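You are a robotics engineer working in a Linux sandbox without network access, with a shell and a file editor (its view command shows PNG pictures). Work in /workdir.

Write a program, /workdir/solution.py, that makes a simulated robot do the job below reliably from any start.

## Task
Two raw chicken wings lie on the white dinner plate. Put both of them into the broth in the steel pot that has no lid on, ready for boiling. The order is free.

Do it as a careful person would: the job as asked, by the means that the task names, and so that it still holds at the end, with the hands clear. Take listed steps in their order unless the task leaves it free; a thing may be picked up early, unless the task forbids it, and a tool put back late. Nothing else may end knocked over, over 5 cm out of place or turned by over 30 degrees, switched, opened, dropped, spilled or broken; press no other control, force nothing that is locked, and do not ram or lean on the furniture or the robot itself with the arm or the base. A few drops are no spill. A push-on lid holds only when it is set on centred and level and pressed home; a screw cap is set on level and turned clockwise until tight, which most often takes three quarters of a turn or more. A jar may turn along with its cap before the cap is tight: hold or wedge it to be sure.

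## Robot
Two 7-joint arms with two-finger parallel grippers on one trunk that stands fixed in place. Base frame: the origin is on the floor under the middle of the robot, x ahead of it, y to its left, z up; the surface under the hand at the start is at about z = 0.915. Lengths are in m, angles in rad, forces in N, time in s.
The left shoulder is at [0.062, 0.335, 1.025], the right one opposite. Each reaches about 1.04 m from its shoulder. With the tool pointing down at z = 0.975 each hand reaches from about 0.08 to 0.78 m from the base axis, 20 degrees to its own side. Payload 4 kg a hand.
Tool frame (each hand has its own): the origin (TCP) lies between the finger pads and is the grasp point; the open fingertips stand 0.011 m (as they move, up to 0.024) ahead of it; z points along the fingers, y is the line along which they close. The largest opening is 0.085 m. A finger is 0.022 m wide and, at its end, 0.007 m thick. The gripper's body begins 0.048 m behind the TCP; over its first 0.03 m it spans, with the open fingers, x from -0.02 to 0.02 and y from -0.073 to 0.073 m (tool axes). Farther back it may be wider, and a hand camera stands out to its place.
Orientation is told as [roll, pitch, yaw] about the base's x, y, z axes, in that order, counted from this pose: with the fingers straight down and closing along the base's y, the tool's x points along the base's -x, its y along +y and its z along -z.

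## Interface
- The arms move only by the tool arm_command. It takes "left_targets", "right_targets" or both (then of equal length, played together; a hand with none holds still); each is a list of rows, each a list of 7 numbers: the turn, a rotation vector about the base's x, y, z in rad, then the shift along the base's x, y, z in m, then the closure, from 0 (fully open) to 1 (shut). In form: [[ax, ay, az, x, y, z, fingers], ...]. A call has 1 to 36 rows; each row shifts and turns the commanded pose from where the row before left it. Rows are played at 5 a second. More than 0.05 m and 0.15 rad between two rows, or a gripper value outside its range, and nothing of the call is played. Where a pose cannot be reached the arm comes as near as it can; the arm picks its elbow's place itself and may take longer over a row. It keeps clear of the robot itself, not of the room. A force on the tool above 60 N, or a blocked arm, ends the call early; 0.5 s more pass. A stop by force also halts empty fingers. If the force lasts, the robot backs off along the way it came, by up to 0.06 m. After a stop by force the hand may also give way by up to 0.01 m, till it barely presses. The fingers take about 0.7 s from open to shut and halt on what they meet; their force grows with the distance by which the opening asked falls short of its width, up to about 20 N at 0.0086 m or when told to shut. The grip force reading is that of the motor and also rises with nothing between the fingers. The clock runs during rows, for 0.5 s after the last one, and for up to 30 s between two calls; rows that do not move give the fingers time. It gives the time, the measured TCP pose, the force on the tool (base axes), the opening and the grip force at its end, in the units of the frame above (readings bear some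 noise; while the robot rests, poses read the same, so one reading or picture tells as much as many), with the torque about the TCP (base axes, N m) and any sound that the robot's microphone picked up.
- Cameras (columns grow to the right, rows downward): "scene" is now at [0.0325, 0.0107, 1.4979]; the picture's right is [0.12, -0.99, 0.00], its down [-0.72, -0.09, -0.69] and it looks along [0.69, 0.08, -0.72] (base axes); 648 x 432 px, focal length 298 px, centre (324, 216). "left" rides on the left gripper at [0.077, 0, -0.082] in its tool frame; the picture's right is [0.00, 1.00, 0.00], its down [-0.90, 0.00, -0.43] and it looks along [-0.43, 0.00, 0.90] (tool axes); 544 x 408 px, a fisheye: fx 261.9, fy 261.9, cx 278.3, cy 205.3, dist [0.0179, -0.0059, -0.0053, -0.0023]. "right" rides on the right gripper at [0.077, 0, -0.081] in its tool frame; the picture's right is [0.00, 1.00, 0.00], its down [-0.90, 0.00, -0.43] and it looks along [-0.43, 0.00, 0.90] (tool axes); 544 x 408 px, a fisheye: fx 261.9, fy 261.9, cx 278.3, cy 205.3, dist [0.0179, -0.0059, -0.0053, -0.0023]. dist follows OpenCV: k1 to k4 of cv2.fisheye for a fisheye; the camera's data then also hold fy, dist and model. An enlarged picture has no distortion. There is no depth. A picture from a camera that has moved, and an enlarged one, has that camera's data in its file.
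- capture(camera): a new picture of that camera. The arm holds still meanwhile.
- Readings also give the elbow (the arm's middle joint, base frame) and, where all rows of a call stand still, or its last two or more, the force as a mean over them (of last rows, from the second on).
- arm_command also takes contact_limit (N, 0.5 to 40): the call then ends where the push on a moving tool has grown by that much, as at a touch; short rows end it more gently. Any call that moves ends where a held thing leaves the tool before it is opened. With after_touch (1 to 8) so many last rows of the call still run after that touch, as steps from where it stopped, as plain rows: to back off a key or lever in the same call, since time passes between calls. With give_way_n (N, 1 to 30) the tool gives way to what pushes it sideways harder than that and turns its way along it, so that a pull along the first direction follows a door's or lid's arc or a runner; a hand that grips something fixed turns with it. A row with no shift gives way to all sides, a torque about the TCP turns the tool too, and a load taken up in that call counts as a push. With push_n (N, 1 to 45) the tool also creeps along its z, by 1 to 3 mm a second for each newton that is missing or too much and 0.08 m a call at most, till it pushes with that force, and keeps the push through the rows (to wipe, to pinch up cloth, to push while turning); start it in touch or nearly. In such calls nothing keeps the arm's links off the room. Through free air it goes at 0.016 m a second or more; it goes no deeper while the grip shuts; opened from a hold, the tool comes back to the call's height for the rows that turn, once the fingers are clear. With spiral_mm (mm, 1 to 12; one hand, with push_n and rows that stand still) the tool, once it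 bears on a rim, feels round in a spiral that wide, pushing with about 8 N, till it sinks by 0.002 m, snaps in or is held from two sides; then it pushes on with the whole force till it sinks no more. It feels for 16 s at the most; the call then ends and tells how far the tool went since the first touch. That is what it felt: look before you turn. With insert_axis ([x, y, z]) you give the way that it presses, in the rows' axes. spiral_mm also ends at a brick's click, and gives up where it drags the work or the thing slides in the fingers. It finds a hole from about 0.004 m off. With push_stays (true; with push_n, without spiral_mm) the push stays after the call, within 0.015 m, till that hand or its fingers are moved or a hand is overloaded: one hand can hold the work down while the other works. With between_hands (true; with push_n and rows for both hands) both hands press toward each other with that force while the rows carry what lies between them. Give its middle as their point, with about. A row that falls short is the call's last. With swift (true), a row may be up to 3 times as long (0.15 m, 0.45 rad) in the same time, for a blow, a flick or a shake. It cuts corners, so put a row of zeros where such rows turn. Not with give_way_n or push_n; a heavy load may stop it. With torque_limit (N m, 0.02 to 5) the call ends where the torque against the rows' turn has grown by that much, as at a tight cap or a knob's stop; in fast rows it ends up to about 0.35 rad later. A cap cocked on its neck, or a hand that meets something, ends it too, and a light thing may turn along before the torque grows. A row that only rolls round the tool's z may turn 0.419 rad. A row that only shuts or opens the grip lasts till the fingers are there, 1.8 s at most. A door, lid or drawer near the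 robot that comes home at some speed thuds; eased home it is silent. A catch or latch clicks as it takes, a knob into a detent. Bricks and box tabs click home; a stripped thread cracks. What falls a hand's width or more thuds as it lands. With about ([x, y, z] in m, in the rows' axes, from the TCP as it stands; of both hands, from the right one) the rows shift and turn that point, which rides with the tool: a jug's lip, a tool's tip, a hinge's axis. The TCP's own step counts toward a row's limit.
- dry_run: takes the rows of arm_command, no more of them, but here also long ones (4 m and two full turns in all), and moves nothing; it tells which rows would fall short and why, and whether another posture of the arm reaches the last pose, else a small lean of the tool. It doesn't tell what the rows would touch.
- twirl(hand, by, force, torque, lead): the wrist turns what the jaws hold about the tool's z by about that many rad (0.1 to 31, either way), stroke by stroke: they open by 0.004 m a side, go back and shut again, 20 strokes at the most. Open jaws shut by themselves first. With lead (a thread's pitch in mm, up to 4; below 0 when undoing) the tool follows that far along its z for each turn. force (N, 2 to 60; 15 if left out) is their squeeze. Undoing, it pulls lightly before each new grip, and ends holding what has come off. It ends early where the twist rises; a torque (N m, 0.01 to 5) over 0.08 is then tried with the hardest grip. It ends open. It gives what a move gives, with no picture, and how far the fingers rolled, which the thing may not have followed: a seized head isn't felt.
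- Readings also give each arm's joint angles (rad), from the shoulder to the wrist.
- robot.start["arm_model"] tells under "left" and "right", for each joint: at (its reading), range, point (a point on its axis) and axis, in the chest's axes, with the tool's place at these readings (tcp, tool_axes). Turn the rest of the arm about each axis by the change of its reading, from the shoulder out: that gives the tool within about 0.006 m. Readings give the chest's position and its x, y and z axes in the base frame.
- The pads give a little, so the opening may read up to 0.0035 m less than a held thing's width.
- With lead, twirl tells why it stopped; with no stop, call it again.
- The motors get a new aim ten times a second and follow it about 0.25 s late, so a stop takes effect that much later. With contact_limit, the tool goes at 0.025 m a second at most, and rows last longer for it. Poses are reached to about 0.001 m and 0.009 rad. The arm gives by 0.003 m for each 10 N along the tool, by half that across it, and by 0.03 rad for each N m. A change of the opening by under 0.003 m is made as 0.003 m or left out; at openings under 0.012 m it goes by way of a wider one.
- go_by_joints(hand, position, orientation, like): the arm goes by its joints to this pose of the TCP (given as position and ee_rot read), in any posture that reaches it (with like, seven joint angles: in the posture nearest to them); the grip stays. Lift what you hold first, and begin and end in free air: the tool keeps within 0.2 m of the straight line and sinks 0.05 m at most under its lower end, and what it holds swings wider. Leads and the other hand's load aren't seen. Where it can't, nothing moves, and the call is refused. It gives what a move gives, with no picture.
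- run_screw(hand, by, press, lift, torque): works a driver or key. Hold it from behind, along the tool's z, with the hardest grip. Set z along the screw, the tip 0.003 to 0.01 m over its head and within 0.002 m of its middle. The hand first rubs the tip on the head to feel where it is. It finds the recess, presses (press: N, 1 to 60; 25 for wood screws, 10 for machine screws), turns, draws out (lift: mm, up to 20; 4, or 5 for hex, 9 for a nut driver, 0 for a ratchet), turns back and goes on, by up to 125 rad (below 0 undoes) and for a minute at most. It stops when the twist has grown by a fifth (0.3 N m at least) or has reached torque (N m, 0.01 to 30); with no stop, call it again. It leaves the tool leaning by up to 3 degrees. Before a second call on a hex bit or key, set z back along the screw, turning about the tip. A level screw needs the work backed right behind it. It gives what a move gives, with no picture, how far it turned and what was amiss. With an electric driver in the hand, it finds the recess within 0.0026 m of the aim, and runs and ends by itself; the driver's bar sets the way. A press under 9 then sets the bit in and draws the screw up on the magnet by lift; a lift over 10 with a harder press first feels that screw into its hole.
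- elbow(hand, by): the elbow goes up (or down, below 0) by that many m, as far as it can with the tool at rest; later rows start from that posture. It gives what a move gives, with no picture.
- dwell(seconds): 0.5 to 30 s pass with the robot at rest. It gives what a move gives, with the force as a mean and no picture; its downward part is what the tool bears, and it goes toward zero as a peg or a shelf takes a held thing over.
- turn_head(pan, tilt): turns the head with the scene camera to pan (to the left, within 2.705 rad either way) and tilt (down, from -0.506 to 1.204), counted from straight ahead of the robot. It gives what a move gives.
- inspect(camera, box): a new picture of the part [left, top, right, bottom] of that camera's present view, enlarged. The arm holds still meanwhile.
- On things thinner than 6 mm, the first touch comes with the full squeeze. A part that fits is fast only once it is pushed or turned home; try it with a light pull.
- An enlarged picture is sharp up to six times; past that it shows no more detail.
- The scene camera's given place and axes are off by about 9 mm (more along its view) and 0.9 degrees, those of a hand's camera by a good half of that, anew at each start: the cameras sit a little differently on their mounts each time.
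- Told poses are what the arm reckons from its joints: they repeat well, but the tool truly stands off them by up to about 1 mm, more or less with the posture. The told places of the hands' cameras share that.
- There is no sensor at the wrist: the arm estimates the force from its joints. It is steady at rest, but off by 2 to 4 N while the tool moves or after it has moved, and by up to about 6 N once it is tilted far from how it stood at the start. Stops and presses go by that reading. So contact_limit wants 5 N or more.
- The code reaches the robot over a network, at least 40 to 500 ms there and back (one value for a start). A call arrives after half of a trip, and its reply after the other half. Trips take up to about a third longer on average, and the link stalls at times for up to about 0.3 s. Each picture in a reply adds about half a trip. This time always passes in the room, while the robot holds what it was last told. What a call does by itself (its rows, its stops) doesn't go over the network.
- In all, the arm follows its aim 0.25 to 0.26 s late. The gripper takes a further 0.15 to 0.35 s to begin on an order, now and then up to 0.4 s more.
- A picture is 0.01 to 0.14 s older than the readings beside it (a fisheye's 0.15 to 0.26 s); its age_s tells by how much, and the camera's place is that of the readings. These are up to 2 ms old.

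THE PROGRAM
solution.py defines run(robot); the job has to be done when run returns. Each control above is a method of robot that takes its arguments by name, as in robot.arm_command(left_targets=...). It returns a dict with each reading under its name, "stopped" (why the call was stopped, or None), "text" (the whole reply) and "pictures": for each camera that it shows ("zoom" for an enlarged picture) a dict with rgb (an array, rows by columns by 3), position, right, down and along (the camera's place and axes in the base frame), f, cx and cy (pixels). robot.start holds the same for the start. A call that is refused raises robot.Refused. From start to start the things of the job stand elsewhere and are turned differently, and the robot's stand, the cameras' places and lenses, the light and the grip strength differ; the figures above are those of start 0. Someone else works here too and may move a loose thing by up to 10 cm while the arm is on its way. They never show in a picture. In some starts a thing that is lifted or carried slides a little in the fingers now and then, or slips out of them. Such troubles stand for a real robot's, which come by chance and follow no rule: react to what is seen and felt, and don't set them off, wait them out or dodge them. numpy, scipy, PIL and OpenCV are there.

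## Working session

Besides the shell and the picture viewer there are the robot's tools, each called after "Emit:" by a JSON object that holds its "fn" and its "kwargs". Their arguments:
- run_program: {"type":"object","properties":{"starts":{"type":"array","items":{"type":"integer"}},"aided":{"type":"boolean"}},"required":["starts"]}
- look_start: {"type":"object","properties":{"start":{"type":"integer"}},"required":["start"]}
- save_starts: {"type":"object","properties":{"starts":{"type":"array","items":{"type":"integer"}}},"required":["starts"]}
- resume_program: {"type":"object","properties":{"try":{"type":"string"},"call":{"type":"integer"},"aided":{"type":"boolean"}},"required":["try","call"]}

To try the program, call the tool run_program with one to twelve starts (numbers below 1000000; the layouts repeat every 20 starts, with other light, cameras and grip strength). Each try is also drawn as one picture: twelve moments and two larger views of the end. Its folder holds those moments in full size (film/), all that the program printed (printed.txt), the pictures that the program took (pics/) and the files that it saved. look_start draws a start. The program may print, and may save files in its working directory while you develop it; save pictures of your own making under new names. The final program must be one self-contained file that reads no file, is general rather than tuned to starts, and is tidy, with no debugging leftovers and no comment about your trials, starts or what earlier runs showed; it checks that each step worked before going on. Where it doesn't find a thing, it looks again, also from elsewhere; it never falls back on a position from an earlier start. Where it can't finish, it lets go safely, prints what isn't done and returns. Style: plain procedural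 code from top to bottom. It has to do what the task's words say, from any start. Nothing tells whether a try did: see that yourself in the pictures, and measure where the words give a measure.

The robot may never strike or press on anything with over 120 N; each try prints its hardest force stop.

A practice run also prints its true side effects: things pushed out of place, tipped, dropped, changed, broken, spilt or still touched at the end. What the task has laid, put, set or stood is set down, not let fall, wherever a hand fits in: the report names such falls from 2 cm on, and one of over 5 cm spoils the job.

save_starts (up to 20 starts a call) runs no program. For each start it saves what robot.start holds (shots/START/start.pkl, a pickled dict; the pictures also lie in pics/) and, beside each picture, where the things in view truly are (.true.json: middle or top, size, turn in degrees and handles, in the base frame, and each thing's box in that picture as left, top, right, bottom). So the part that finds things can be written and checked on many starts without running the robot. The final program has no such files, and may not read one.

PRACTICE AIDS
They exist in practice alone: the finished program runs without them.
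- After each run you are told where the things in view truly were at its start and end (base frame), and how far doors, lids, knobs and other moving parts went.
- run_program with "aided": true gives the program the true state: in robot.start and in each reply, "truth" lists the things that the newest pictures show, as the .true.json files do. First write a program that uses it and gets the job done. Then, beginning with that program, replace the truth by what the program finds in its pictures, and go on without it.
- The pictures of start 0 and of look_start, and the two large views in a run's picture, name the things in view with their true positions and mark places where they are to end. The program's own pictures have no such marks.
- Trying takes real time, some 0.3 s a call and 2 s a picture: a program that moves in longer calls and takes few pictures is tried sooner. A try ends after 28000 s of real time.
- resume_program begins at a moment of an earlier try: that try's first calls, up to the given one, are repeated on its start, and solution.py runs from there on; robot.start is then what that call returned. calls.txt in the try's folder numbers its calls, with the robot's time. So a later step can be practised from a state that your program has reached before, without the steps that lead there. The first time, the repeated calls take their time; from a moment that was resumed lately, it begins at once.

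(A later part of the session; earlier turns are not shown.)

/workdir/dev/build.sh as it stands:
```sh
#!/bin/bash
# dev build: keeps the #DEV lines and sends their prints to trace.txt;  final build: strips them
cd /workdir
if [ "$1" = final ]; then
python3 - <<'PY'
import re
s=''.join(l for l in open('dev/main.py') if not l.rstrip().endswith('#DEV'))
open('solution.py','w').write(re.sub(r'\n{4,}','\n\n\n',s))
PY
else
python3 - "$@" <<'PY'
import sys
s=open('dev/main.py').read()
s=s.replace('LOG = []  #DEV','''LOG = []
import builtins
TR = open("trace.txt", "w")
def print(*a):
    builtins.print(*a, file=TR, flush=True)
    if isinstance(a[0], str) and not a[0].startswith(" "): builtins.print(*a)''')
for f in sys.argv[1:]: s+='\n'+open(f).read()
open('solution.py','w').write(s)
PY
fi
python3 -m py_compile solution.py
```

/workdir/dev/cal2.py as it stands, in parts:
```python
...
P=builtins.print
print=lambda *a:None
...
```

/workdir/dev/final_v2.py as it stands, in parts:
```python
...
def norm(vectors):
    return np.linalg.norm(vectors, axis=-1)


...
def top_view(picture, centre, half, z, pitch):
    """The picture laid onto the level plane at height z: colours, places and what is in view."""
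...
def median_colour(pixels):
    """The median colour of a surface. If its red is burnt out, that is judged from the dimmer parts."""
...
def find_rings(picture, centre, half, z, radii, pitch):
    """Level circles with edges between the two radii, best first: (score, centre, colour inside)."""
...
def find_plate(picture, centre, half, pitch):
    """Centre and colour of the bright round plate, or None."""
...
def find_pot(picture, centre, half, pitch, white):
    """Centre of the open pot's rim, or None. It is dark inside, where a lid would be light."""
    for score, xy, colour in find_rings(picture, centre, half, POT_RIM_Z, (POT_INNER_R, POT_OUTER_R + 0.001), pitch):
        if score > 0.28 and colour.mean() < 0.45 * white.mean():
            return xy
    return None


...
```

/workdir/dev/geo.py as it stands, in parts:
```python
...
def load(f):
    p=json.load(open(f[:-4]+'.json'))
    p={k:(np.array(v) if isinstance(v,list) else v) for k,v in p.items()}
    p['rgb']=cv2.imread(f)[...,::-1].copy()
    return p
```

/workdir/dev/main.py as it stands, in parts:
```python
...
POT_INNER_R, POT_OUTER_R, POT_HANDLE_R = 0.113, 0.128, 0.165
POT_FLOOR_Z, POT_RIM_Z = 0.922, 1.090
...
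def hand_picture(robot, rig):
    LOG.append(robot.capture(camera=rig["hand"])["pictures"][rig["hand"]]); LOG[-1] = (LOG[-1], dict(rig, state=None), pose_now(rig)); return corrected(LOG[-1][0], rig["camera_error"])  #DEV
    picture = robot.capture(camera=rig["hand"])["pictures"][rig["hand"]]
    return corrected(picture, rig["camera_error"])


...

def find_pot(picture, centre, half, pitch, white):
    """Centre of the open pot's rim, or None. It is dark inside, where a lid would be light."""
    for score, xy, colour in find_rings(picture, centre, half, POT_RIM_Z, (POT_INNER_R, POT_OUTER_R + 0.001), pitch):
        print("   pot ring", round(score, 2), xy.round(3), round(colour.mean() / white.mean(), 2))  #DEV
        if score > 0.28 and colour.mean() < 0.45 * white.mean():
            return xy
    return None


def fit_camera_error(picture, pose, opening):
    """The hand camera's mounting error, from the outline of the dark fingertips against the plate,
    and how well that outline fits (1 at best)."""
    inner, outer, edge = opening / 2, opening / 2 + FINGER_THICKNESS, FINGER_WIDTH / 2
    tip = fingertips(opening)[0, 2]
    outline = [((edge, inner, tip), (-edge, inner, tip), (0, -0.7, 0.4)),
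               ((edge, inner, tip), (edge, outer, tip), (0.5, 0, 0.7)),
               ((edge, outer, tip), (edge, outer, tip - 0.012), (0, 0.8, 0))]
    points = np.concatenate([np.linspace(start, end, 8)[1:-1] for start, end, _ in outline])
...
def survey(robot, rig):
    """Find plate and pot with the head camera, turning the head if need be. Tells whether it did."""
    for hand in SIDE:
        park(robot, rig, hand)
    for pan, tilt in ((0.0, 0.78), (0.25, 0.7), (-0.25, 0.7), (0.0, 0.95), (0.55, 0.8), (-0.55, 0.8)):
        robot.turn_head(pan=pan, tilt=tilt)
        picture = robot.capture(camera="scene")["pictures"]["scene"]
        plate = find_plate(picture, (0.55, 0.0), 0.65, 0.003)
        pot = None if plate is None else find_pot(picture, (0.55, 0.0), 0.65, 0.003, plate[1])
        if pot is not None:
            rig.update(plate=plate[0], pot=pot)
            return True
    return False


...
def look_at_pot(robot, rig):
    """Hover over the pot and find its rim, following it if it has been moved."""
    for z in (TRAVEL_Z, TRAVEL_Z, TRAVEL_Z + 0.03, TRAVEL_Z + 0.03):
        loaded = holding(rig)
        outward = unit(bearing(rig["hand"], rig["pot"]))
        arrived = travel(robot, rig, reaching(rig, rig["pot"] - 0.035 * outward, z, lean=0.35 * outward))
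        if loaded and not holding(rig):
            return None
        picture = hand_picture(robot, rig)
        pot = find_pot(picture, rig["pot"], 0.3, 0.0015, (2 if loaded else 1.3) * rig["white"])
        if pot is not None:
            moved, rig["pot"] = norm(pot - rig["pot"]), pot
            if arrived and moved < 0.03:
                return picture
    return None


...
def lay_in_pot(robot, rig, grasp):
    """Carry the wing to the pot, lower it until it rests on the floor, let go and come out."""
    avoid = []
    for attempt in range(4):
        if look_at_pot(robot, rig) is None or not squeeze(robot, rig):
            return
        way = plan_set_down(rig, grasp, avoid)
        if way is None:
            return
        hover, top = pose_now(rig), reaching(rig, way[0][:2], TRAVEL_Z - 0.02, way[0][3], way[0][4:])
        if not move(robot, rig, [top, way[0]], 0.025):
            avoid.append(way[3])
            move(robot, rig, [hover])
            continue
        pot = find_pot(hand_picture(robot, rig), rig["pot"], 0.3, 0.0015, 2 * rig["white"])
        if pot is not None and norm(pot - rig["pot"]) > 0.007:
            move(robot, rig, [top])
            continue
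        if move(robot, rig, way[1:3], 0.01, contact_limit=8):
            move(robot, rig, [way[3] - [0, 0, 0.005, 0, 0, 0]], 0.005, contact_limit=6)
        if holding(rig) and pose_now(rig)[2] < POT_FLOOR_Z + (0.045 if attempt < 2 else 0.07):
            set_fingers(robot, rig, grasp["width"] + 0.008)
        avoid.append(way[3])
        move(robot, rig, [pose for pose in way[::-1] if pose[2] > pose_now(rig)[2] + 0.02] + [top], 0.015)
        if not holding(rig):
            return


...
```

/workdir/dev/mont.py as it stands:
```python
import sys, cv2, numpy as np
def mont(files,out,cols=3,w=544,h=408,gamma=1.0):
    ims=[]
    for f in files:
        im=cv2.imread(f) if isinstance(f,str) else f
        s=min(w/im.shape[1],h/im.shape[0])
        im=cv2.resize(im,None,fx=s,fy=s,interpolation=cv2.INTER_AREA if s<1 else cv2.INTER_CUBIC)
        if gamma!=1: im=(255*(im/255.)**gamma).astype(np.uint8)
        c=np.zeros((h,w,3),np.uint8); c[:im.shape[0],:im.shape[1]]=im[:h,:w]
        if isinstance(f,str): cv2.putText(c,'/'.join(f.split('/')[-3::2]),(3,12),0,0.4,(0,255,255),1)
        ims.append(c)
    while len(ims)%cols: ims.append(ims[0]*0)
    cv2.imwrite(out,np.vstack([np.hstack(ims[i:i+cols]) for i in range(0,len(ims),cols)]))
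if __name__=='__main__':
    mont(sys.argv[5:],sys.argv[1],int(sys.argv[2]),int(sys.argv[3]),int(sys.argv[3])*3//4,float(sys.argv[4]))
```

```bash
cd /workdir; cat > dev/rings2.py <<'EOF'
import sys,glob,json,numpy as np,cv2,io,contextlib,pickle,os
sys.path.insert(0,'dev')
import final_v2 as M
from geo import load
from multiprocessing import Pool
np.set_printoptions(suppress=True,linewidth=200)
def one(d):
    fs=[f for f in sorted(glob.glob(d+'/pics/*.png')) if '000_' not in f]
    if not fs or 'scene' not in fs[0]: return None
    p=load(fs[0]); pl=M.find_plate(p,(0.55,0.0),0.65,0.003)
    pot=M.find_pot(p,(0.55,0),0.65,0.003,pl[1])
    white=None; res=[]
    for f in fs[1:60]:
        if 'scene' in f: continue
        q=load(f)
        if np.linalg.norm(q['position'][:2]-pot)<0.22 and q['position'][2]>1.15 and white is not None and np.linalg.norm(q['position'][:2]-pl[0])>0.22:
            r=M.find_rings(q,pot,0.3,M.POT_RIM_Z,(M.POT_INNER_R,M.POT_OUTER_R+0.001),0.0015)
            res.append((os.path.basename(f)[:3],q['position'][2],[(sc,xy-pot,c.mean()/white.mean()) for sc,xy,c in r[:2]]))
        elif white is None:
            w=M.find_plate(q,pl[0],0.3,0.002)
            if w: white=w[1]
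    return d,res
ds=[d for d in sorted(glob.glob('runs/0[1-4]*_start*')) if d[5:8] in ('010','020','021','023','041')]
with Pool(8) as P: out=[o for o in P.map(one,ds) if o]
pickle.dump(out,open('dev/rings2.pkl','wb'))
for d,res in out:
    print(d[5:].ljust(14),' | '.join(f'{n} z{z:.2f} '+(f'{r[0][0]:.2f} d{np.linalg.norm(r[0][1]):.2f} r{r[0][2]:.2f}' if r else '-') for n,z,r in res[:7]))
EOF
nproc; time python3 dev/rings2.py
```

```text
2
010_start27    014 z1.31 0.46 d0.02 r0.17 | 031 z1.30 0.48 d0.02 r0.20 | 034 z1.24 0.29 d0.02 r0.15 | 043 z1.31 0.46 d0.02 r0.19 | 065 z1.30 0.45 d0.02 r0.18 | 068 z1.24 0.40 d0.02 r0.18 | 076 z1.31 0.43 d0.02 r0.21
010_start28    014 z1.30 0.68 d0.04 r0.19 | 017 z1.30 0.57 d0.04 r0.18 | 062 z1.31 0.42 d0.04 r0.17 | 064 z1.22 0.21 d0.04 r0.17 | 072 z1.31 0.56 d0.04 r0.19 | 096 z1.31 0.38 d0.04 r0.18 | 098 z1.24 0.37 d0.04 r0.17
010_start29    014 z1.30 0.43 d0.03 r0.17 | 032 z1.30 0.39 d0.02 r0.19 | 034 z1.24 0.28 d0.02 r0.14 | 042 z1.30 0.38 d0.02 r0.18 | 064 z1.30 0.36 d0.02 r0.17 | 067 z1.24 0.31 d0.02 r0.15 | 075 z1.30 0.37 d0.02 r0.21
010_start30    013 z1.30 0.33 d0.03 r0.18 | 030 z1.31 0.30 d0.02 r0.21 | 033 z1.24 0.24 d0.01 r0.18 | 041 z1.31 0.32 d0.02 r0.19 | 064 z1.31 0.32 d0.02 r0.18 | 067 z1.24 0.30 d0.02 r0.18 | 075 z1.31 0.29 d0.02 r0.23
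010_start31    014 z1.30 0.50 d0.01 r0.18 | 033 z1.30 0.47 d0.02 r0.15 | 035 z1.24 0.31 d0.02 r0.15 | 043 z1.30 0.48 d0.02 r0.19 | 067 z1.30 0.47 d0.02 r0.18 | 069 z1.24 0.46 d0.02 r0.15 | 077 z1.30 0.42 d0.02 r0.24
010_start32    014 z1.30 0.62 d0.03 r0.16 | 031 z1.30 0.49 d0.03 r0.19 | 034 z1.24 0.35 d0.02 r0.16 | 042 z1.30 0.51 d0.03 r0.20 | 066 z1.30 0.44 d0.03 r0.22 | 068 z1.24 0.43 d0.03 r0.22 | 076 z1.30 0.45 d0.03 r0.24
010_start33    015 z1.31 0.45 d0.01 r0.17 | 034 z1.30 0.44 d0.02 r0.20 | 036 z1.24 0.28 d0.02 r0.15 | 044 z1.31 0.46 d0.01 r0.19 | 067 z1.31 0.43 d0.02 r0.18 | 070 z1.24 0.38 d0.02 r0.16 | 078 z1.31 0.41 d0.02 r0.22
010_start34    013 z1.30 0.50 d0.03 r0.16 | 015 z1.30 0.44 d0.03 r0.16 | 033 z1.30 0.45 d0.03 r0.17 | 035 z1.24 0.37 d0.03 r0.15 | 043 z1.30 0.47 d0.03 r0.16 | 067 z1.30 0.46 d0.03 r0.16 | 069 z1.24 0.42 d0.03 r0.13
010_start35    014 z1.31 0.47 d0.02 r0.19 | 032 z1.31 0.45 d0.02 r0.18 | 034 z1.24 0.28 d0.01 r0.18 | 042 z1.31 0.45 d0.02 r0.20 | 066 z1.31 0.43 d0.01 r0.17 | 068 z1.24 0.40 d0.02 r0.16 | 076 z1.31 0.43 d0.01 r0.23
010_start36    013 z1.30 0.65 d0.02 r0.18 | 031 z1.30 0.49 d0.01 r0.21 | 034 z1.24 0.35 d0.01 r0.17 | 042 z1.30 0.55 d0.02 r0.22 | 065 z1.30 0.41 d0.02 r0.22 | 067 z1.24 0.46 d0.02 r0.21 | 075 z1.30 0.43 d0.02 r0.22
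010_start37    013 z1.30 0.69 d0.03 r0.19 | 015 z1.30 0.63 d0.03 r0.19 | 032 z1.30 0.51 d0.03 r0.21 | 035 z1.24 0.31 d0.03 r0.18 | 043 z1.30 0.57 d0.03 r0.21 | 066 z1.30 0.50 d0.03 r0.21 | 069 z1.24 0.44 d0.03 r0.20
010_start38    013 z1.30 0.38 d0.02 r0.17 | 031 z1.30 0.38 d0.02 r0.17 | 034 z1.24 0.27 d0.03 r0.15 | 042 z1.30 0.39 d0.02 r0.18 | 066 z1.30 0.36 d0.02 r0.18 | 069 z1.24 0.32 d0.02 r0.17 | 077 z1.30 0.34 d0.02 r0.25
020_start101   015 z1.30 0.66 d0.03 r0.19 | 036 z1.30 0.62 d0.03 r0.20 | 058 z1.31 0.49 d0.03 r0.21 | 060 z1.24 0.45 d0.03 r0.19 | 068 z1.31 0.51 d0.03 r0.24 | 075 z1.28 - | 089 z1.28 -
020_start102   014 z1.30 0.52 d0.04 r0.18 | 017 z1.30 0.44 d0.03 r0.22 | 038 z1.30 0.43 d0.03 r0.20 | 061 z1.30 0.41 d0.03 r0.20 | 064 z1.23 0.35 d0.03 r0.18 | 072 z1.30 0.41 d0.03 r0.24
020_start103   014 z1.30 0.54 d0.01 r0.19 | 035 z1.30 0.54 d0.01 r0.19 | 061 z1.30 0.47 d0.01 r0.20 | 063 z1.24 0.42 d0.00 r0.16 | 071 z1.30 0.49 d0.01 r0.21 | 096 z1.30 0.50 d0.00 r0.19 | 113 z1.30 0.46 d0.00 r0.22
020_start104   015 z1.31 0.44 d0.03 r0.20 | 036 z1.30 0.49 d0.03 r0.18 | 059 z1.30 0.46 d0.03 r0.19 | 061 z1.24 0.41 d0.03 r0.15 | 070 z1.31 0.44 d0.03 r0.21 | 150 z1.31 0.46 d0.03 r0.21 | 166 z1.31 0.42 d0.03 r0.22
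020_start105   014 z1.30 0.50 d0.01 r0.14 | 036 z1.30 0.50 d0.01 r0.16 | 059 z1.30 0.47 d0.01 r0.16 | 061 z1.23 0.39 d0.01 r0.13 | 069 z1.30 0.47 d0.00 r0.18
020_start106   013 z1.30 0.58 d0.01 r0.18 | 035 z1.30 0.56 d0.01 r0.19 | 059 z1.30 0.51 d0.01 r0.20 | 061 z1.23 0.30 d0.01 r0.18 | 069 z1.30 0.52 d0.01 r0.22 | 104 z1.30 0.53 d0.01 r0.23 | 153 z1.30 0.51 d0.01 r0.25
020_start107   015 z1.30 0.55 d0.02 r0.17 | 036 z1.30 0.53 d0.02 r0.19 | 057 z1.30 0.48 d0.02 r0.21 | 059 z1.24 0.40 d0.02 r0.16 | 067 z1.30 0.46 d0.02 r0.24 | 092 z1.30 0.49 d0.02 r0.23 | 143 z1.30 0.44 d0.02 r0.21
020_start108   014 z1.30 0.64 d0.02 r0.15 | 035 z1.30 0.57 d0.02 r0.18 | 084 z1.30 0.53 d0.02 r0.19 | 086 z1.24 0.39 d0.02 r0.15 | 094 z1.30 0.56 d0.02 r0.19 | 120 z1.30 0.54 d0.02 r0.17 | 160 z1.30 0.49 d0.02 r0.18
021_start5001  014 z1.31 0.57 d0.01 r0.17 | 016 z1.31 0.53 d0.01 r0.15 | 036 z1.30 0.44 d0.01 r0.16 | 038 z1.31 0.51 d0.01 r0.18 | 040 z1.24 0.36 d0.00 r0.13 | 048 z1.31 0.53 d0.01 r0.17 | 074 z1.31 0.36 d0.01 r0.17
021_start5002  014 z1.30 0.50 d0.02 r0.20 | 017 z1.30 0.44 d0.02 r0.19 | 037 z1.30 0.38 d0.01 r0.24 | 040 z1.30 0.45 d0.02 r0.21 | 042 z1.24 0.29 d0.02 r0.17 | 050 z1.30 0.42 d0.02 r0.20 | 077 z1.31 0.26 d0.02 r0.27
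021_start5003  015 z1.30 0.57 d0.03 r0.18 | 017 z1.30 0.51 d0.03 r0.19 | 044 z1.30 0.38 d0.03 r0.25 | 046 z1.30 0.46 d0.02 r0.18 | 048 z1.23 0.37 d0.02 r0.17 | 057 z1.30 0.48 d0.02 r0.22 | 078 z1.30 0.35 d0.02 r0.27
021_start5004  014 z1.31 0.36 d0.03 r0.15 | 017 z1.31 0.54 d0.03 r0.17 | 036 z1.30 0.39 d0.02 r0.22 | 038 z1.30 0.47 d0.03 r0.18 | 041 z1.24 0.35 d0.03 r0.16 | 049 z1.31 0.53 d0.03 r0.19 | 073 z1.30 0.57 d0.03 r0.25
021_start5005  015 z1.31 0.53 d0.00 r0.19 | 017 z1.30 0.53 d0.00 r0.15 | 036 z1.30 0.50 d0.00 r0.18 | 039 z1.30 0.49 d0.00 r0.18 | 041 z1.24 0.36 d0.00 r0.17 | 049 z1.30 0.50 d0.00 r0.20 | 074 z1.30 0.50 d0.01 r0.18
023_start200   013 z1.30 0.31 d0.01 r0.17 | 031 z1.30 0.31 d0.02 r0.20 | 034 z1.24 0.23 d0.02 r0.16 | 043 z1.30 0.34 d0.01 r0.22 | 067 z1.30 0.35 d0.01 r0.19 | 069 z1.24 0.37 d0.02 r0.18 | 077 z1.30 0.32 d0.01 r0.24
023_start201   014 z1.31 0.53 d0.02 r0.14 | 032 z1.31 0.49 d0.01 r0.17 | 035 z1.24 0.34 d0.01 r0.15 | 043 z1.31 0.50 d0.02 r0.18 | 067 z1.30 0.47 d0.01 r0.17 | 069 z1.24 0.40 d0.01 r0.16 | 077 z1.31 0.46 d0.02 r0.17
023_start202   013 z1.30 0.54 d0.01 r0.19 | 031 z1.30 0.51 d0.00 r0.22 | 033 z1.24 0.37 d0.01 r0.15 | 041 z1.30 0.51 d0.00 r0.19 | 065 z1.30 0.50 d0.00 r0.20 | 067 z1.24 0.46 d0.01 r0.20 | 075 z1.30 0.47 d0.01 r0.23
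023_start203   014 z1.30 0.53 d0.01 r0.19 | 031 z1.30 0.49 d0.01 r0.19 | 034 z1.24 0.36 d0.02 r0.18 | 037 z1.30 0.46 d0.01 r0.22 | 039 z1.24 0.38 d0.01 r0.17 | 048 z1.30 0.47 d0.01 r0.22 | 070 z1.30 0.41 d0.01 r0.20
023_start204   014 z1.31 0.38 d0.01 r0.19 | 032 z1.31 0.38 d0.01 r0.22 | 034 z1.24 0.27 d0.01 r0.18 | 042 z1.31 0.38 d0.01 r0.20 | 066 z1.31 0.36 d0.01 r0.18 | 068 z1.24 0.32 d0.01 r0.18 | 076 z1.31 0.37 d0.01 r0.25
023_start205   014 z1.30 0.52 d0.04 r0.17 | 016 z1.30 0.48 d0.03 r0.17 | 035 z1.30 0.47 d0.03 r0.21 | 037 z1.24 0.30 d0.03 r0.15 | 045 z1.30 0.46 d0.03 r0.20 | 068 z1.30 0.44 d0.03 r0.18 | 071 z1.24 0.39 d0.03 r0.17
023_start206   014 z1.30 0.50 d0.01 r0.19 | 031 z1.30 0.51 d0.02 r0.24 | 034 z1.24 0.36 d0.01 r0.16 | 042 z1.30 0.46 d0.01 r0.21 | 066 z1.30 0.45 d0.01 r0.19 | 068 z1.24 0.45 d0.01 r0.16 | 076 z1.30 0.41 d0.02 r0.24
023_start207   014 z1.31 0.37 d0.01 r0.17 | 034 z1.31 0.32 d0.01 r0.17 | 036 z1.24 0.24 d0.01 r0.13 | 044 z1.31 0.36 d0.02 r0.22 | 067 z1.31 0.36 d0.02 r0.19 | 070 z1.24 0.32 d0.02 r0.16 | 078 z1.30 0.35 d0.01 r0.23
023_start208   015 z1.30 0.54 d0.02 r0.15 | 033 z1.30 0.49 d0.02 r0.20 | 035 z1.24 0.34 d0.02 r0.17 | 044 z1.30 0.55 d0.02 r0.18 | 067 z1.30 0.48 d0.02 r0.15 | 070 z1.24 0.46 d0.01 r0.17 | 078 z1.30 0.43 d0.02 r0.20
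023_start209   013 z1.30 0.39 d0.00 r0.19 | 031 z1.30 0.37 d0.00 r0.20 | 033 z1.24 0.24 d0.00 r0.17 | 041 z1.30 0.38 d0.00 r0.21 | 065 z1.30 0.34 d0.00 r0.20 | 067 z1.24 0.34 d0.01 r0.17 | 075 z1.30 0.34 d0.00 r0.24
023_start210   015 z1.30 0.39 d0.01 r0.17 | 033 z1.31 0.40 d0.01 r0.21 | 035 z1.24 0.27 d0.02 r0.18 | 043 z1.30 0.39 d0.01 r0.22 | 066 z1.31 0.36 d0.01 r0.19 | 070 z1.24 0.31 d0.00 r0.15 | 078 z1.31 0.36 d0.01 r0.25
023_start211   015 z1.30 0.45 d0.02 r0.20 | 032 z1.30 0.41 d0.02 r0.19 | 034 z1.24 0.29 d0.02 r0.17 | 042 z1.30 0.43 d0.01 r0.19 | 065 z1.30 0.40 d0.01 r0.20 | 068 z1.24 0.37 d0.01 r0.19 | 076 z1.30 0.38 d0.02 r0.25
041_start300   014 z1.30 0.52 d0.03 r0.18 | 016 z1.30 0.51 d0.03 r0.17 | 033 z1.30 0.48 d0.03 r0.23 | 036 z1.24 0.36 d0.03 r0.14 | 044 z1.30 0.49 d0.03 r0.19 | 067 z1.30 0.48 d0.03 r0.17 | 069 z1.24 0.44 d0.03 r0.16
041_start301   013 z1.31 0.49 d0.01 r0.15 | 031 z1.31 0.49 d0.01 r0.17 | 034 z1.24 0.27 d0.01 r0.17 | 042 z1.31 0.47 d0.01 r0.17 | 066 z1.31 0.45 d0.01 r0.19 | 068 z1.24 0.40 d0.01 r0.16 | 076 z1.31 0.46 d0.01 r0.21
041_start302   013 z1.30 0.55 d0.01 r0.17 | 031 z1.30 0.52 d0.01 r0.20 | 033 z1.24 0.39 d0.01 r0.16 | 041 z1.30 0.51 d0.01 r0.19 | 064 z1.30 0.49 d0.01 r0.17 | 067 z1.24 0.49 d0.01 r0.17 | 075 z1.30 0.47 d0.01 r0.23
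041_start303   013 z1.31 0.28 d0.11 r0.32 | 015 z1.31 0.44 d0.09 r0.54 | 034 z1.31 0.22 d0.22 r0.04 | 036 z1.31 0.22 d0.22 r0.04 | 038 z1.34 0.20 d0.23 r0.04 | 040 z1.34 0.23 d0.23 r0.03 | 049 z1.31 0.41 d0.09 r0.50
041_start304   015 z1.31 0.36 d0.02 r0.18 | 032 z1.30 0.32 d0.02 r0.20 | 035 z1.24 0.25 d0.03 r0.17 | 043 z1.31 0.32 d0.02 r0.20 | 066 z1.31 0.35 d0.02 r0.18 | 069 z1.24 0.29 d0.01 r0.16 | 077 z1.31 0.30 d0.02 r0.21
041_start305   014 z1.31 0.61 d0.07 r0.20 | 016 z1.30 0.55 d0.07 r0.18 | 034 z1.30 0.50 d0.07 r0.20 | 036 z1.24 0.34 d0.06 r0.18 | 044 z1.30 0.50 d0.07 r0.18 | 067 z1.30 0.49 d0.07 r0.19 | 069 z1.24 0.45 d0.07 r0.17
041_start306   014 z1.30 0.49 d0.02 r0.16 | 032 z1.30 0.47 d0.02 r0.19 | 034 z1.24 0.31 d0.02 r0.17 | 042 z1.30 0.45 d0.02 r0.18 | 064 z1.30 0.44 d0.02 r0.18 | 068 z1.24 0.44 d0.02 r0.16 | 076 z1.30 0.42 d0.02 r0.24
041_start307   014 z1.30 0.59 d0.04 r0.18 | 017 z1.31 0.52 d0.04 r0.20 | 036 z1.30 0.50 d0.04 r0.20 | 038 z1.24 0.30 d0.04 r0.18 | 046 z1.31 0.48 d0.04 r0.21 | 069 z1.31 0.45 d0.03 r0.21 | 071 z1.24 0.43 d0.03 r0.20
041_start308   015 z1.30 0.35 d0.02 r0.15 | 032 z1.30 0.36 d0.02 r0.16 | 035 z1.24 0.24 d0.03 r0.13 | 043 z1.30 0.35 d0.02 r0.19 | 067 z1.30 0.37 d0.02 r0.15 | 069 z1.24 0.32 d0.02 r0.14 | 077 z1.30 0.33 d0.02 r0.19
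041_start309   013 z1.30 0.61 d0.03 r0.18 | 030 z1.30 0.52 d0.02 r0.21 | 033 z1.24 0.37 d0.02 r0.16 | 041 z1.30 0.54 d0.02 r0.20 | 063 z1.30 0.48 d0.02 r0.19 | 065 z1.24 0.44 d0.03 r0.18 | 073 z1.30 0.48 d0.03 r0.21
041_start310   015 z1.30 0.49 d0.01 r0.15 | 032 z1.30 0.48 d0.01 r0.17 | 035 z1.24 0.28 d0.01 r0.15 | 043 z1.31 0.48 d0.01 r0.17 | 065 z1.31 0.46 d0.01 r0.19 | 068 z1.24 0.43 d0.01 r0.16 | 076 z1.30 0.44 d0.01 r0.20
041_start311   015 z1.30 0.50 d0.00 r0.16 | 034 z1.30 0.49 d0.01 r0.21 | 036 z1.24 0.34 d0.00 r0.15 | 044 z1.30 0.49 d0.01 r0.17 | 068 z1.30 0.47 d0.01 r0.16 | 070 z1.24 0.39 d0.01 r0.17 | 078 z1.30 0.44 d0.00 r0.23
real	0m32.041s
user	0m57.081s
sys	0m4.142s
```

```bash
cd /workdir; python3 - <<'EOF'
import pickle,numpy as np
out=pickle.load(open('dev/rings2.pkl','rb'))
sec=[]
for d,res in out:
    if '303' in d: continue
    for n,z,r in res:
        for k,(sc,dxy,ra) in enumerate(r):
            if np.linalg.norm(dxy)>0.08: sec.append((round(sc,2),round(ra,2),dxy.round(2),k,d[5:],n,round(z,2)))
sec.sort(key=lambda s:-s[0])
print(len(sec)); [print(s) for s in sec[:15]]
hov=[(round(r[0][0],2) if r else 0,d[5:],n) for d,res in out if '303' not in d for n,z,r in res if z>1.29]
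print(len(hov),sorted(hov)[:25])
EOF
grep start305 dev/rings.txt; python3 dev/mont.py dev/o.png 2 640 0.6 runs/023_start200/pics/013_left.png runs/041_start309/pics/013_left.png runs/010_start30/pics/075_left.png runs/041_start304/pics/077_left.png
```

```text
63
(np.float32(0.3), np.float32(0.28), array([-0.12,  0.03]), 1, '041_start305', '014', np.float64(1.31))
(np.float32(0.26), np.float32(0.24), array([-0.06,  0.06]), 1, '021_start5001', '014', np.float64(1.31))
(np.float32(0.25), np.float32(0.23), array([-0.09,  0.04]), 1, '010_start33', '015', np.float64(1.31))
(np.float32(0.24), np.float32(0.41), array([-0.03, -0.21]), 1, '010_start28', '098', np.float64(1.24))
(np.float32(0.24), np.float32(0.86), array([-0.07, -0.17]), 1, '010_start35', '076', np.float64(1.31))
(np.float32(0.24), np.float32(0.31), array([-0.07, -0.22]), 1, '020_start103', '063', np.float64(1.24))
(np.float32(0.23), np.float32(0.35), array([-0.08, -0.23]), 1, '020_start106', '157', np.float64(1.24))
(np.float32(0.23), np.float32(0.46), array([-0.07, -0.22]), 1, '023_start201', '035', np.float64(1.24))
(np.float32(0.23), np.float32(0.18), array([0.06, 0.23]), 1, '023_start204', '068', np.float64(1.24))
(np.float32(0.22), np.float32(0.38), array([-0.09, -0.22]), 1, '010_start33', '036', np.float64(1.24))
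(np.float32(0.22), np.float32(0.85), array([-0.07, -0.17]), 1, '010_start35', '042', np.float64(1.31))
(np.float32(0.22), np.float32(0.27), array([-0.1 ,  0.04]), 1, '020_start104', '015', np.float64(1.31))
(np.float32(0.22), np.float32(0.88), array([-0.09, -0.22]), 1, '020_start108', '035', np.float64(1.3))
(np.float32(0.22), np.float32(0.87), array([-0.06, -0.16]), 1, '021_start5002', '050', np.float64(1.3))
(np.float32(0.22), np.float32(0.96), array([-0.05, -0.16]), 1, '021_start5002', '128', np.float64(1.3))
277 [(np.float32(0.24), '021_start5002', '081'), (np.float32(0.24), '021_start5002', '083'), (np.float32(0.26), '021_start5002', '077'), (np.float32(0.26), '021_start5002', '079'), (np.float32(0.29), '010_start30', '075'), (np.float32(0.3), '010_start30', '030'), (np.float32(0.3), '041_start304', '077'), (np.float32(0.31), '023_start200', '013'), (np.float32(0.31), '023_start200', '031'), (np.float32(0.32), '010_start30', '041'), (np.float32(0.32), '010_start30', '064'), (np.float32(0.32), '023_start200', '077'), (np.float32(0.32), '023_start207', '034'), (np.float32(0.32), '041_start304', '032'), (np.float32(0.32), '041_start304', '043'), (np.float32(0.33), '010_start30', '013'), (np.float32(0.33), '041_start308', '077'), (np.float32(0.34), '010_start38', '077'), (np.float32(0.34), '023_start200', '043'), (np.float32(0.34), '023_start209', '065'), (np.float32(0.34), '023_start209', '075'), (np.float32(0.35), '021_start5003', '078'), (np.float32(0.35), '023_start200', '067'), (np.float32(0.35), '023_start207', '078'), (np.float32(0.35), '041_start304', '066')]
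runs/041_start305    white 119 | open 0.46 (0.74,+0.10) 0.20 | lid 0.54 (0.99,-0.32) 0.59 | other 0.29 (0.77,-0.45) 0.18
```

View /workdir/dev/o.png

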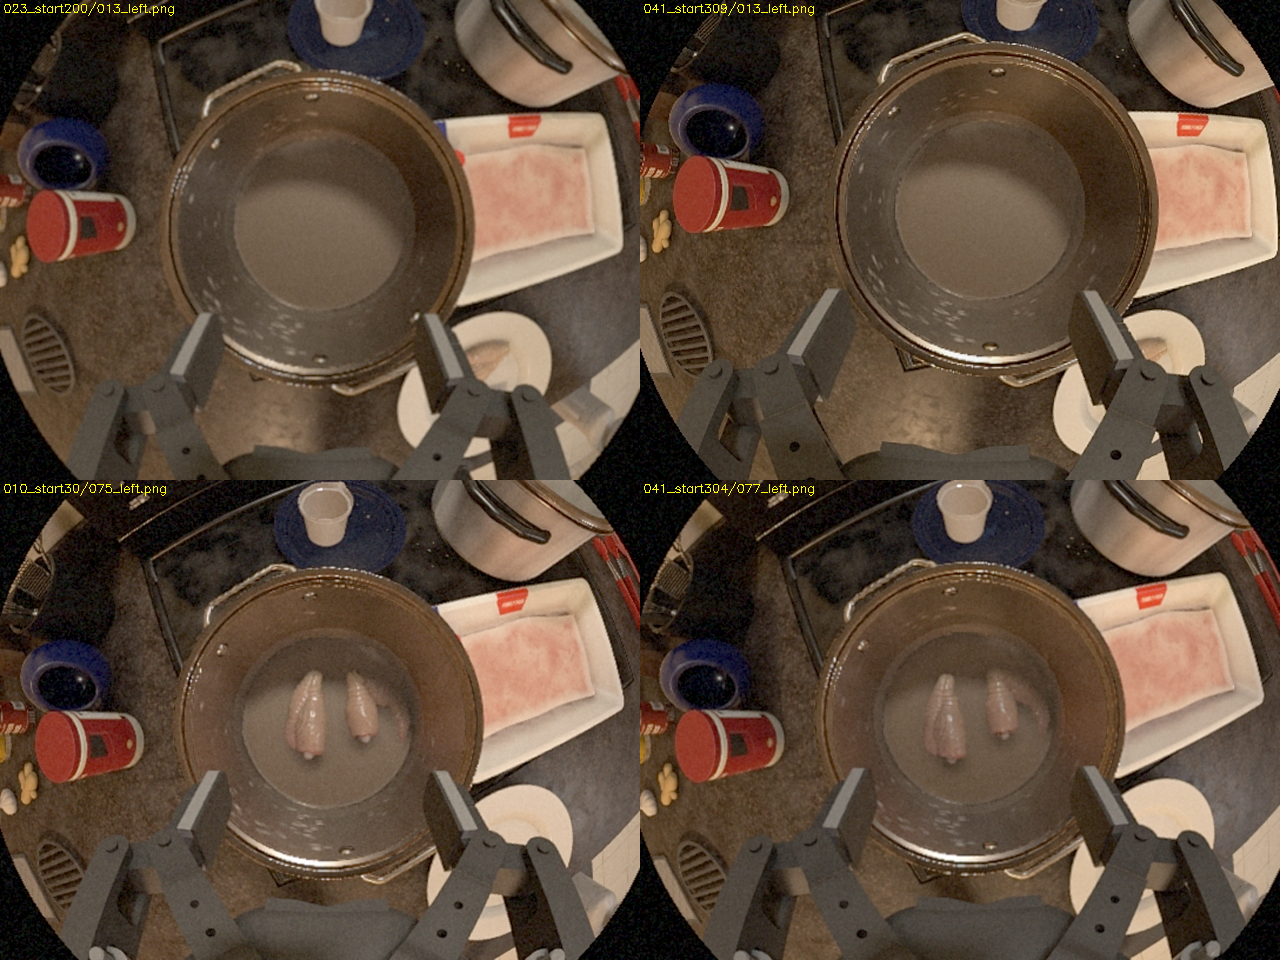

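```bash
cd /workdir; cat > dev/rings3.py <<'EOF'
import sys,glob,json,numpy as np,cv2,pickle,os
sys.path.insert(0,'dev')
import final_v2 as M
from final_v2 import *
from geo import load
from multiprocessing import Pool
def rings(picture, centre, half, z, radii, pitch, soft, sig):
    rgb, xy, seen = top_view(picture, centre, half, z, pitch)
    along_x, along_y = np.gradient(cv2.GaussianBlur(np.log(rgb.mean(2) + 10), (0, 0), sig))
    edges = (along_x + 1j * along_y) ** 2
    inner = ndimage.binary_erosion(seen, iterations=3)
    med=np.median(np.abs(edges)[inner])
    edges *= inner / (np.abs(edges) + (soft ** 2 if soft>0 else -soft*med))
    steps = np.arange(-int(radii[1] / pitch) - 1, int(radii[1] / pitch) + 2) * pitch
    offset = steps[:, None] + 1j * steps
    ring = ((abs(offset) >= radii[0]) & (abs(offset) <= radii[1])) * np.exp(2j * np.angle(offset))
    ring /= np.abs(ring).sum()
    score = sum(cv2.filter2D(part(edges), -1, part(ring), borderType=cv2.BORDER_CONSTANT) for part in (np.real, np.imag))
    out = []
    for peak in map(tuple, np.argwhere((score == ndimage.maximum_filter(score, 31)) & (score > 0.1))):
        inside = seen & (abs(norm(xy - xy[peak]) - 0.7 * radii[0]) < 0.2 * radii[0])
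        if inside.any(): out.append((score[peak], xy[peak], median_colour(rgb[inside]).mean()))
    return sorted(out, key=lambda found: -found[0])[:8],med**.5
VAR=[(0.03,1.0),(0.02,1.0),(0.012,1.0),(-1,1.0),(-2,1.0),(-0.5,1.0)]
def one(a):
    d,res=a
    fs=[f for f in sorted(glob.glob(d+'/pics/*.png')) if '000_' not in f]
    p=load(fs[0]); pl=M.find_plate(p,(0.55,0.0),0.65,0.003); pot=M.find_pot(p,(0.55,0),0.65,0.003,pl[1])
    white=M.find_plate(load(fs[1]),pl[0],0.3,0.002)[1].mean()
    true=pot+res[1][2][0][1]
    o=[]
    R=(M.POT_INNER_R,M.POT_OUTER_R+0.001)
    for n,z,r in res:
        if z<1.29 and not r: continue
        q=load(glob.glob(f'{d}/pics/{n}_*.png')[0])
        row=[]
        for soft,sig in VAR:
            rr,med=rings(q,true,0.3,M.POT_RIM_Z,R,0.0015,soft,sig)
            mer=[(s-2*max(c/white-0.28,0),norm(xy-true),xy) for s,xy,c in rr]
            t=[m for m in mer if m[1]<0.02]; f=[m[0] for m in mer if m[1]>=0.02]
            row.append((t[0][0] if t else 0,max(f,default=0),t[0][1] if t else 1,med))
        o.append((d,n,z,np.array(row)))
    return o
if __name__=='__main__':
    out=[o for o in pickle.load(open('dev/rings2.pkl','rb')) if '303' not in o[0]]
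    with Pool(2) as P: res=sum(P.map(one,out),[])
    pickle.dump(res,open('dev/rings3.pkl','wb'))
    for name,sel in (('hover',[r for r in res if r[2]>1.29]),('low',[r for r in res if r[2]<1.26])):
        A=np.array([r[3] for r in sel]); print(name,len(A),'median grad',np.percentile(A[:,0,3],[0,50,100]).round(4))
        for k,v in enumerate(VAR):
            print('  ',v,'true',np.percentile(A[:,k,0],[0,2,10,50]).round(2),'false',np.percentile(A[:,k,1],[50,98,100]).round(2),'gap',np.percentile(A[:,k,0]-A[:,k,1],[0,2,10]).round(2))
EOF
time python3 dev/rings3.py
```

```text
hover 277 median grad [0.0252 0.0296 0.0393]
   (0.03, 1.0) true [0.23 0.3  0.36 0.46] false [0.16 0.21 0.3 ] gap [0.08 0.14 0.19]
   (0.02, 1.0) true [0.24 0.31 0.38 0.49] false [0.17 0.22 0.32] gap [0.08 0.14 0.2 ]
   (0.012, 1.0) true [0.26 0.32 0.39 0.51] false [0.19 0.26 0.34] gap [0.07 0.13 0.2 ]
   (-1, 1.0) true [0.22 0.29 0.35 0.46] false [0.16 0.21 0.28] gap [0.07 0.14 0.19]
   (-2, 1.0) true [0.19 0.27 0.33 0.43] false [0.14 0.19 0.24] gap [0.07 0.14 0.18]
   (-0.5, 1.0) true [0.23 0.31 0.37 0.49] false [0.17 0.22 0.31] gap [0.08 0.14 0.2 ]
low 94 median grad [0.0249 0.0332 0.0453]
   (0.03, 1.0) true [0.21 0.23 0.27 0.36] false [0.17 0.21 0.23] gap [0.02 0.07 0.11]
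   (0.02, 1.0) true [0.22 0.25 0.29 0.38] false [0.18 0.23 0.25] gap [0.02 0.07 0.11]
   (0.012, 1.0) true [0.23 0.26 0.3  0.39] false [0.2  0.25 0.27] gap [0.01 0.07 0.11]
   (-1, 1.0) true [0.2  0.23 0.27 0.36] false [0.17 0.2  0.22] gap [0.02 0.07 0.11]
   (-2, 1.0) true [0.18 0.21 0.25 0.33] false [0.15 0.19 0.19] gap [0.03 0.07 0.11]
   (-0.5, 1.0) true [0.22 0.25 0.29 0.38] false [0.18 0.22 0.24] gap [0.02 0.07 0.11]
real	3m38.412s
user	6m34.181s
sys	0m21.326s
```

```bash
cd /workdir; cp dev/main.py dev/main_v5.py; python3 - <<'EOF'
s=open('dev/main.py').read()
a=s.index('def find_pot('); b=s.index('def fit_camera_error')
s=s[:a]+'''def find_pot(picture, centre, half, pitch, white, least_merit):
    """Centre of the open pot's rim, or None. Its inside is about a fifth as bright as the plate.
    A pot under a glass lid is over twice as light, which counts against that ring."""
    rings = find_rings(picture, centre, half, POT_RIM_Z, (POT_INNER_R, POT_OUTER_R + 0.001), pitch)
    merits = [score - 3 * max(colour.mean() / white.mean() - 0.28, 0) for score, _, colour in rings]
    print("   pot rings", [(round(float(m), 2), r[1].round(3)) for m, r in zip(merits, rings)][:3])  #DEV
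    return rings[np.argmax(merits)][1] if max(merits, default=0) > least_merit else None


'''+s[b:]
s=s.replace('find_pot(picture, (0.55, 0.0), 0.65, 0.003, plate[1])','find_pot(picture, (0.55, 0.0), 0.65, 0.003, plate[1], 0.36)')
s=s.replace('''find_pot(picture, rig["pot"], 0.3, 0.0015, (2 if loaded else 1.3) * rig["white"])''','''find_pot(picture, rig["pot"], 0.3, 0.0015, (2.5 if loaded else 1.1) * rig["white"], 0.23)''')
s=s.replace('''find_pot(hand_picture(robot, rig), rig["pot"], 0.3, 0.0015, 2 * rig["white"])''','''find_pot(hand_picture(robot, rig), rig["pot"], 0.3, 0.0015, 2.5 * rig["white"], 0.28)''')
open('dev/main.py','w').write(s)
EOF
grep -n "find_pot(" dev/main.py; dev/build.sh final; cp solution.py dev/cand.py
cat > dev/margins.py <<'EOF'
import sys,glob,json,numpy as np,cv2,pickle,os
sys.path.insert(0,'dev')
import cand as M
from cand import norm
from geo import load
from multiprocessing import Pool
def head(f):
    p=load(f)
    r=M.find_rings(p,(0.55,0),0.65,M.PLATE_Z,(M.PLATE_R-0.006,M.PLATE_R+0.006),0.003)
    r=[(s,xy,c.mean()/np.percentile(p['rgb'],35)) for s,xy,c in r]
    t=[x for x in r if 0.3<x[1][0]<0.45 and -0.16<x[1][1]<0.04][:1]
    fl=[x for x in r if not any(x is y for y in t)]
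    pl=M.find_plate(p,(0.55,0),0.65,0.003)
    pot=M.find_pot(p,(0.55,0),0.65,0.003,pl[1],0.36)
    ok=pot is not None and 0.6<pot[0]<0.75 and -0.02<pot[1]<0.2
    return f,t[0][0],t[0][2],max([x[0] for x in fl if x[2]>1.5],default=0),max([x[2] for x in fl if x[0]>0.4],default=0),ok
if __name__=='__main__':
    d={f.split('/')[1].split('start')[-1]:f for f in sorted(glob.glob('runs/*/pics/00[45]_scene.png'))}
    for name,fs in (('survey',list(d.values())),('start',sorted(glob.glob('shots/*/pics/000_scene.png')))):
        with Pool(2) as P: r=P.map(head,fs)
        A=np.array([x[1:] for x in r],float)
        print(name,len(A),'plate score',A[:,0].min().round(2),'bright',A[:,1].min().round(2),'false bright score',A[:,2].max().round(2),'false strong brightness',A[:,3].max().round(2),'pot ok',A[:,4].sum())
EOF
python3 dev/margins.py
```

```text
311:def find_pot(picture, centre, half, pitch, white, least_merit):
610:        pot = None if plate is None else find_pot(picture, (0.55, 0.0), 0.65, 0.003, plate[1], 0.36)
656:        pot = find_pot(picture, rig["pot"], 0.3, 0.0015, (2.5 if loaded else 1.1) * rig["white"], 0.23)
811:        pot = find_pot(hand_picture(robot, rig), rig["pot"], 0.3, 0.0015, 2.5 * rig["white"], 0.28)
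survey 62 plate score 0.58 bright 4.61 false bright score 0.42 false strong brightness 1.53 pot ok 62.0
start 80 plate score 0.69 bright 3.16 false bright score 0.4 false strong brightness 2.46 pot ok 80.0
```

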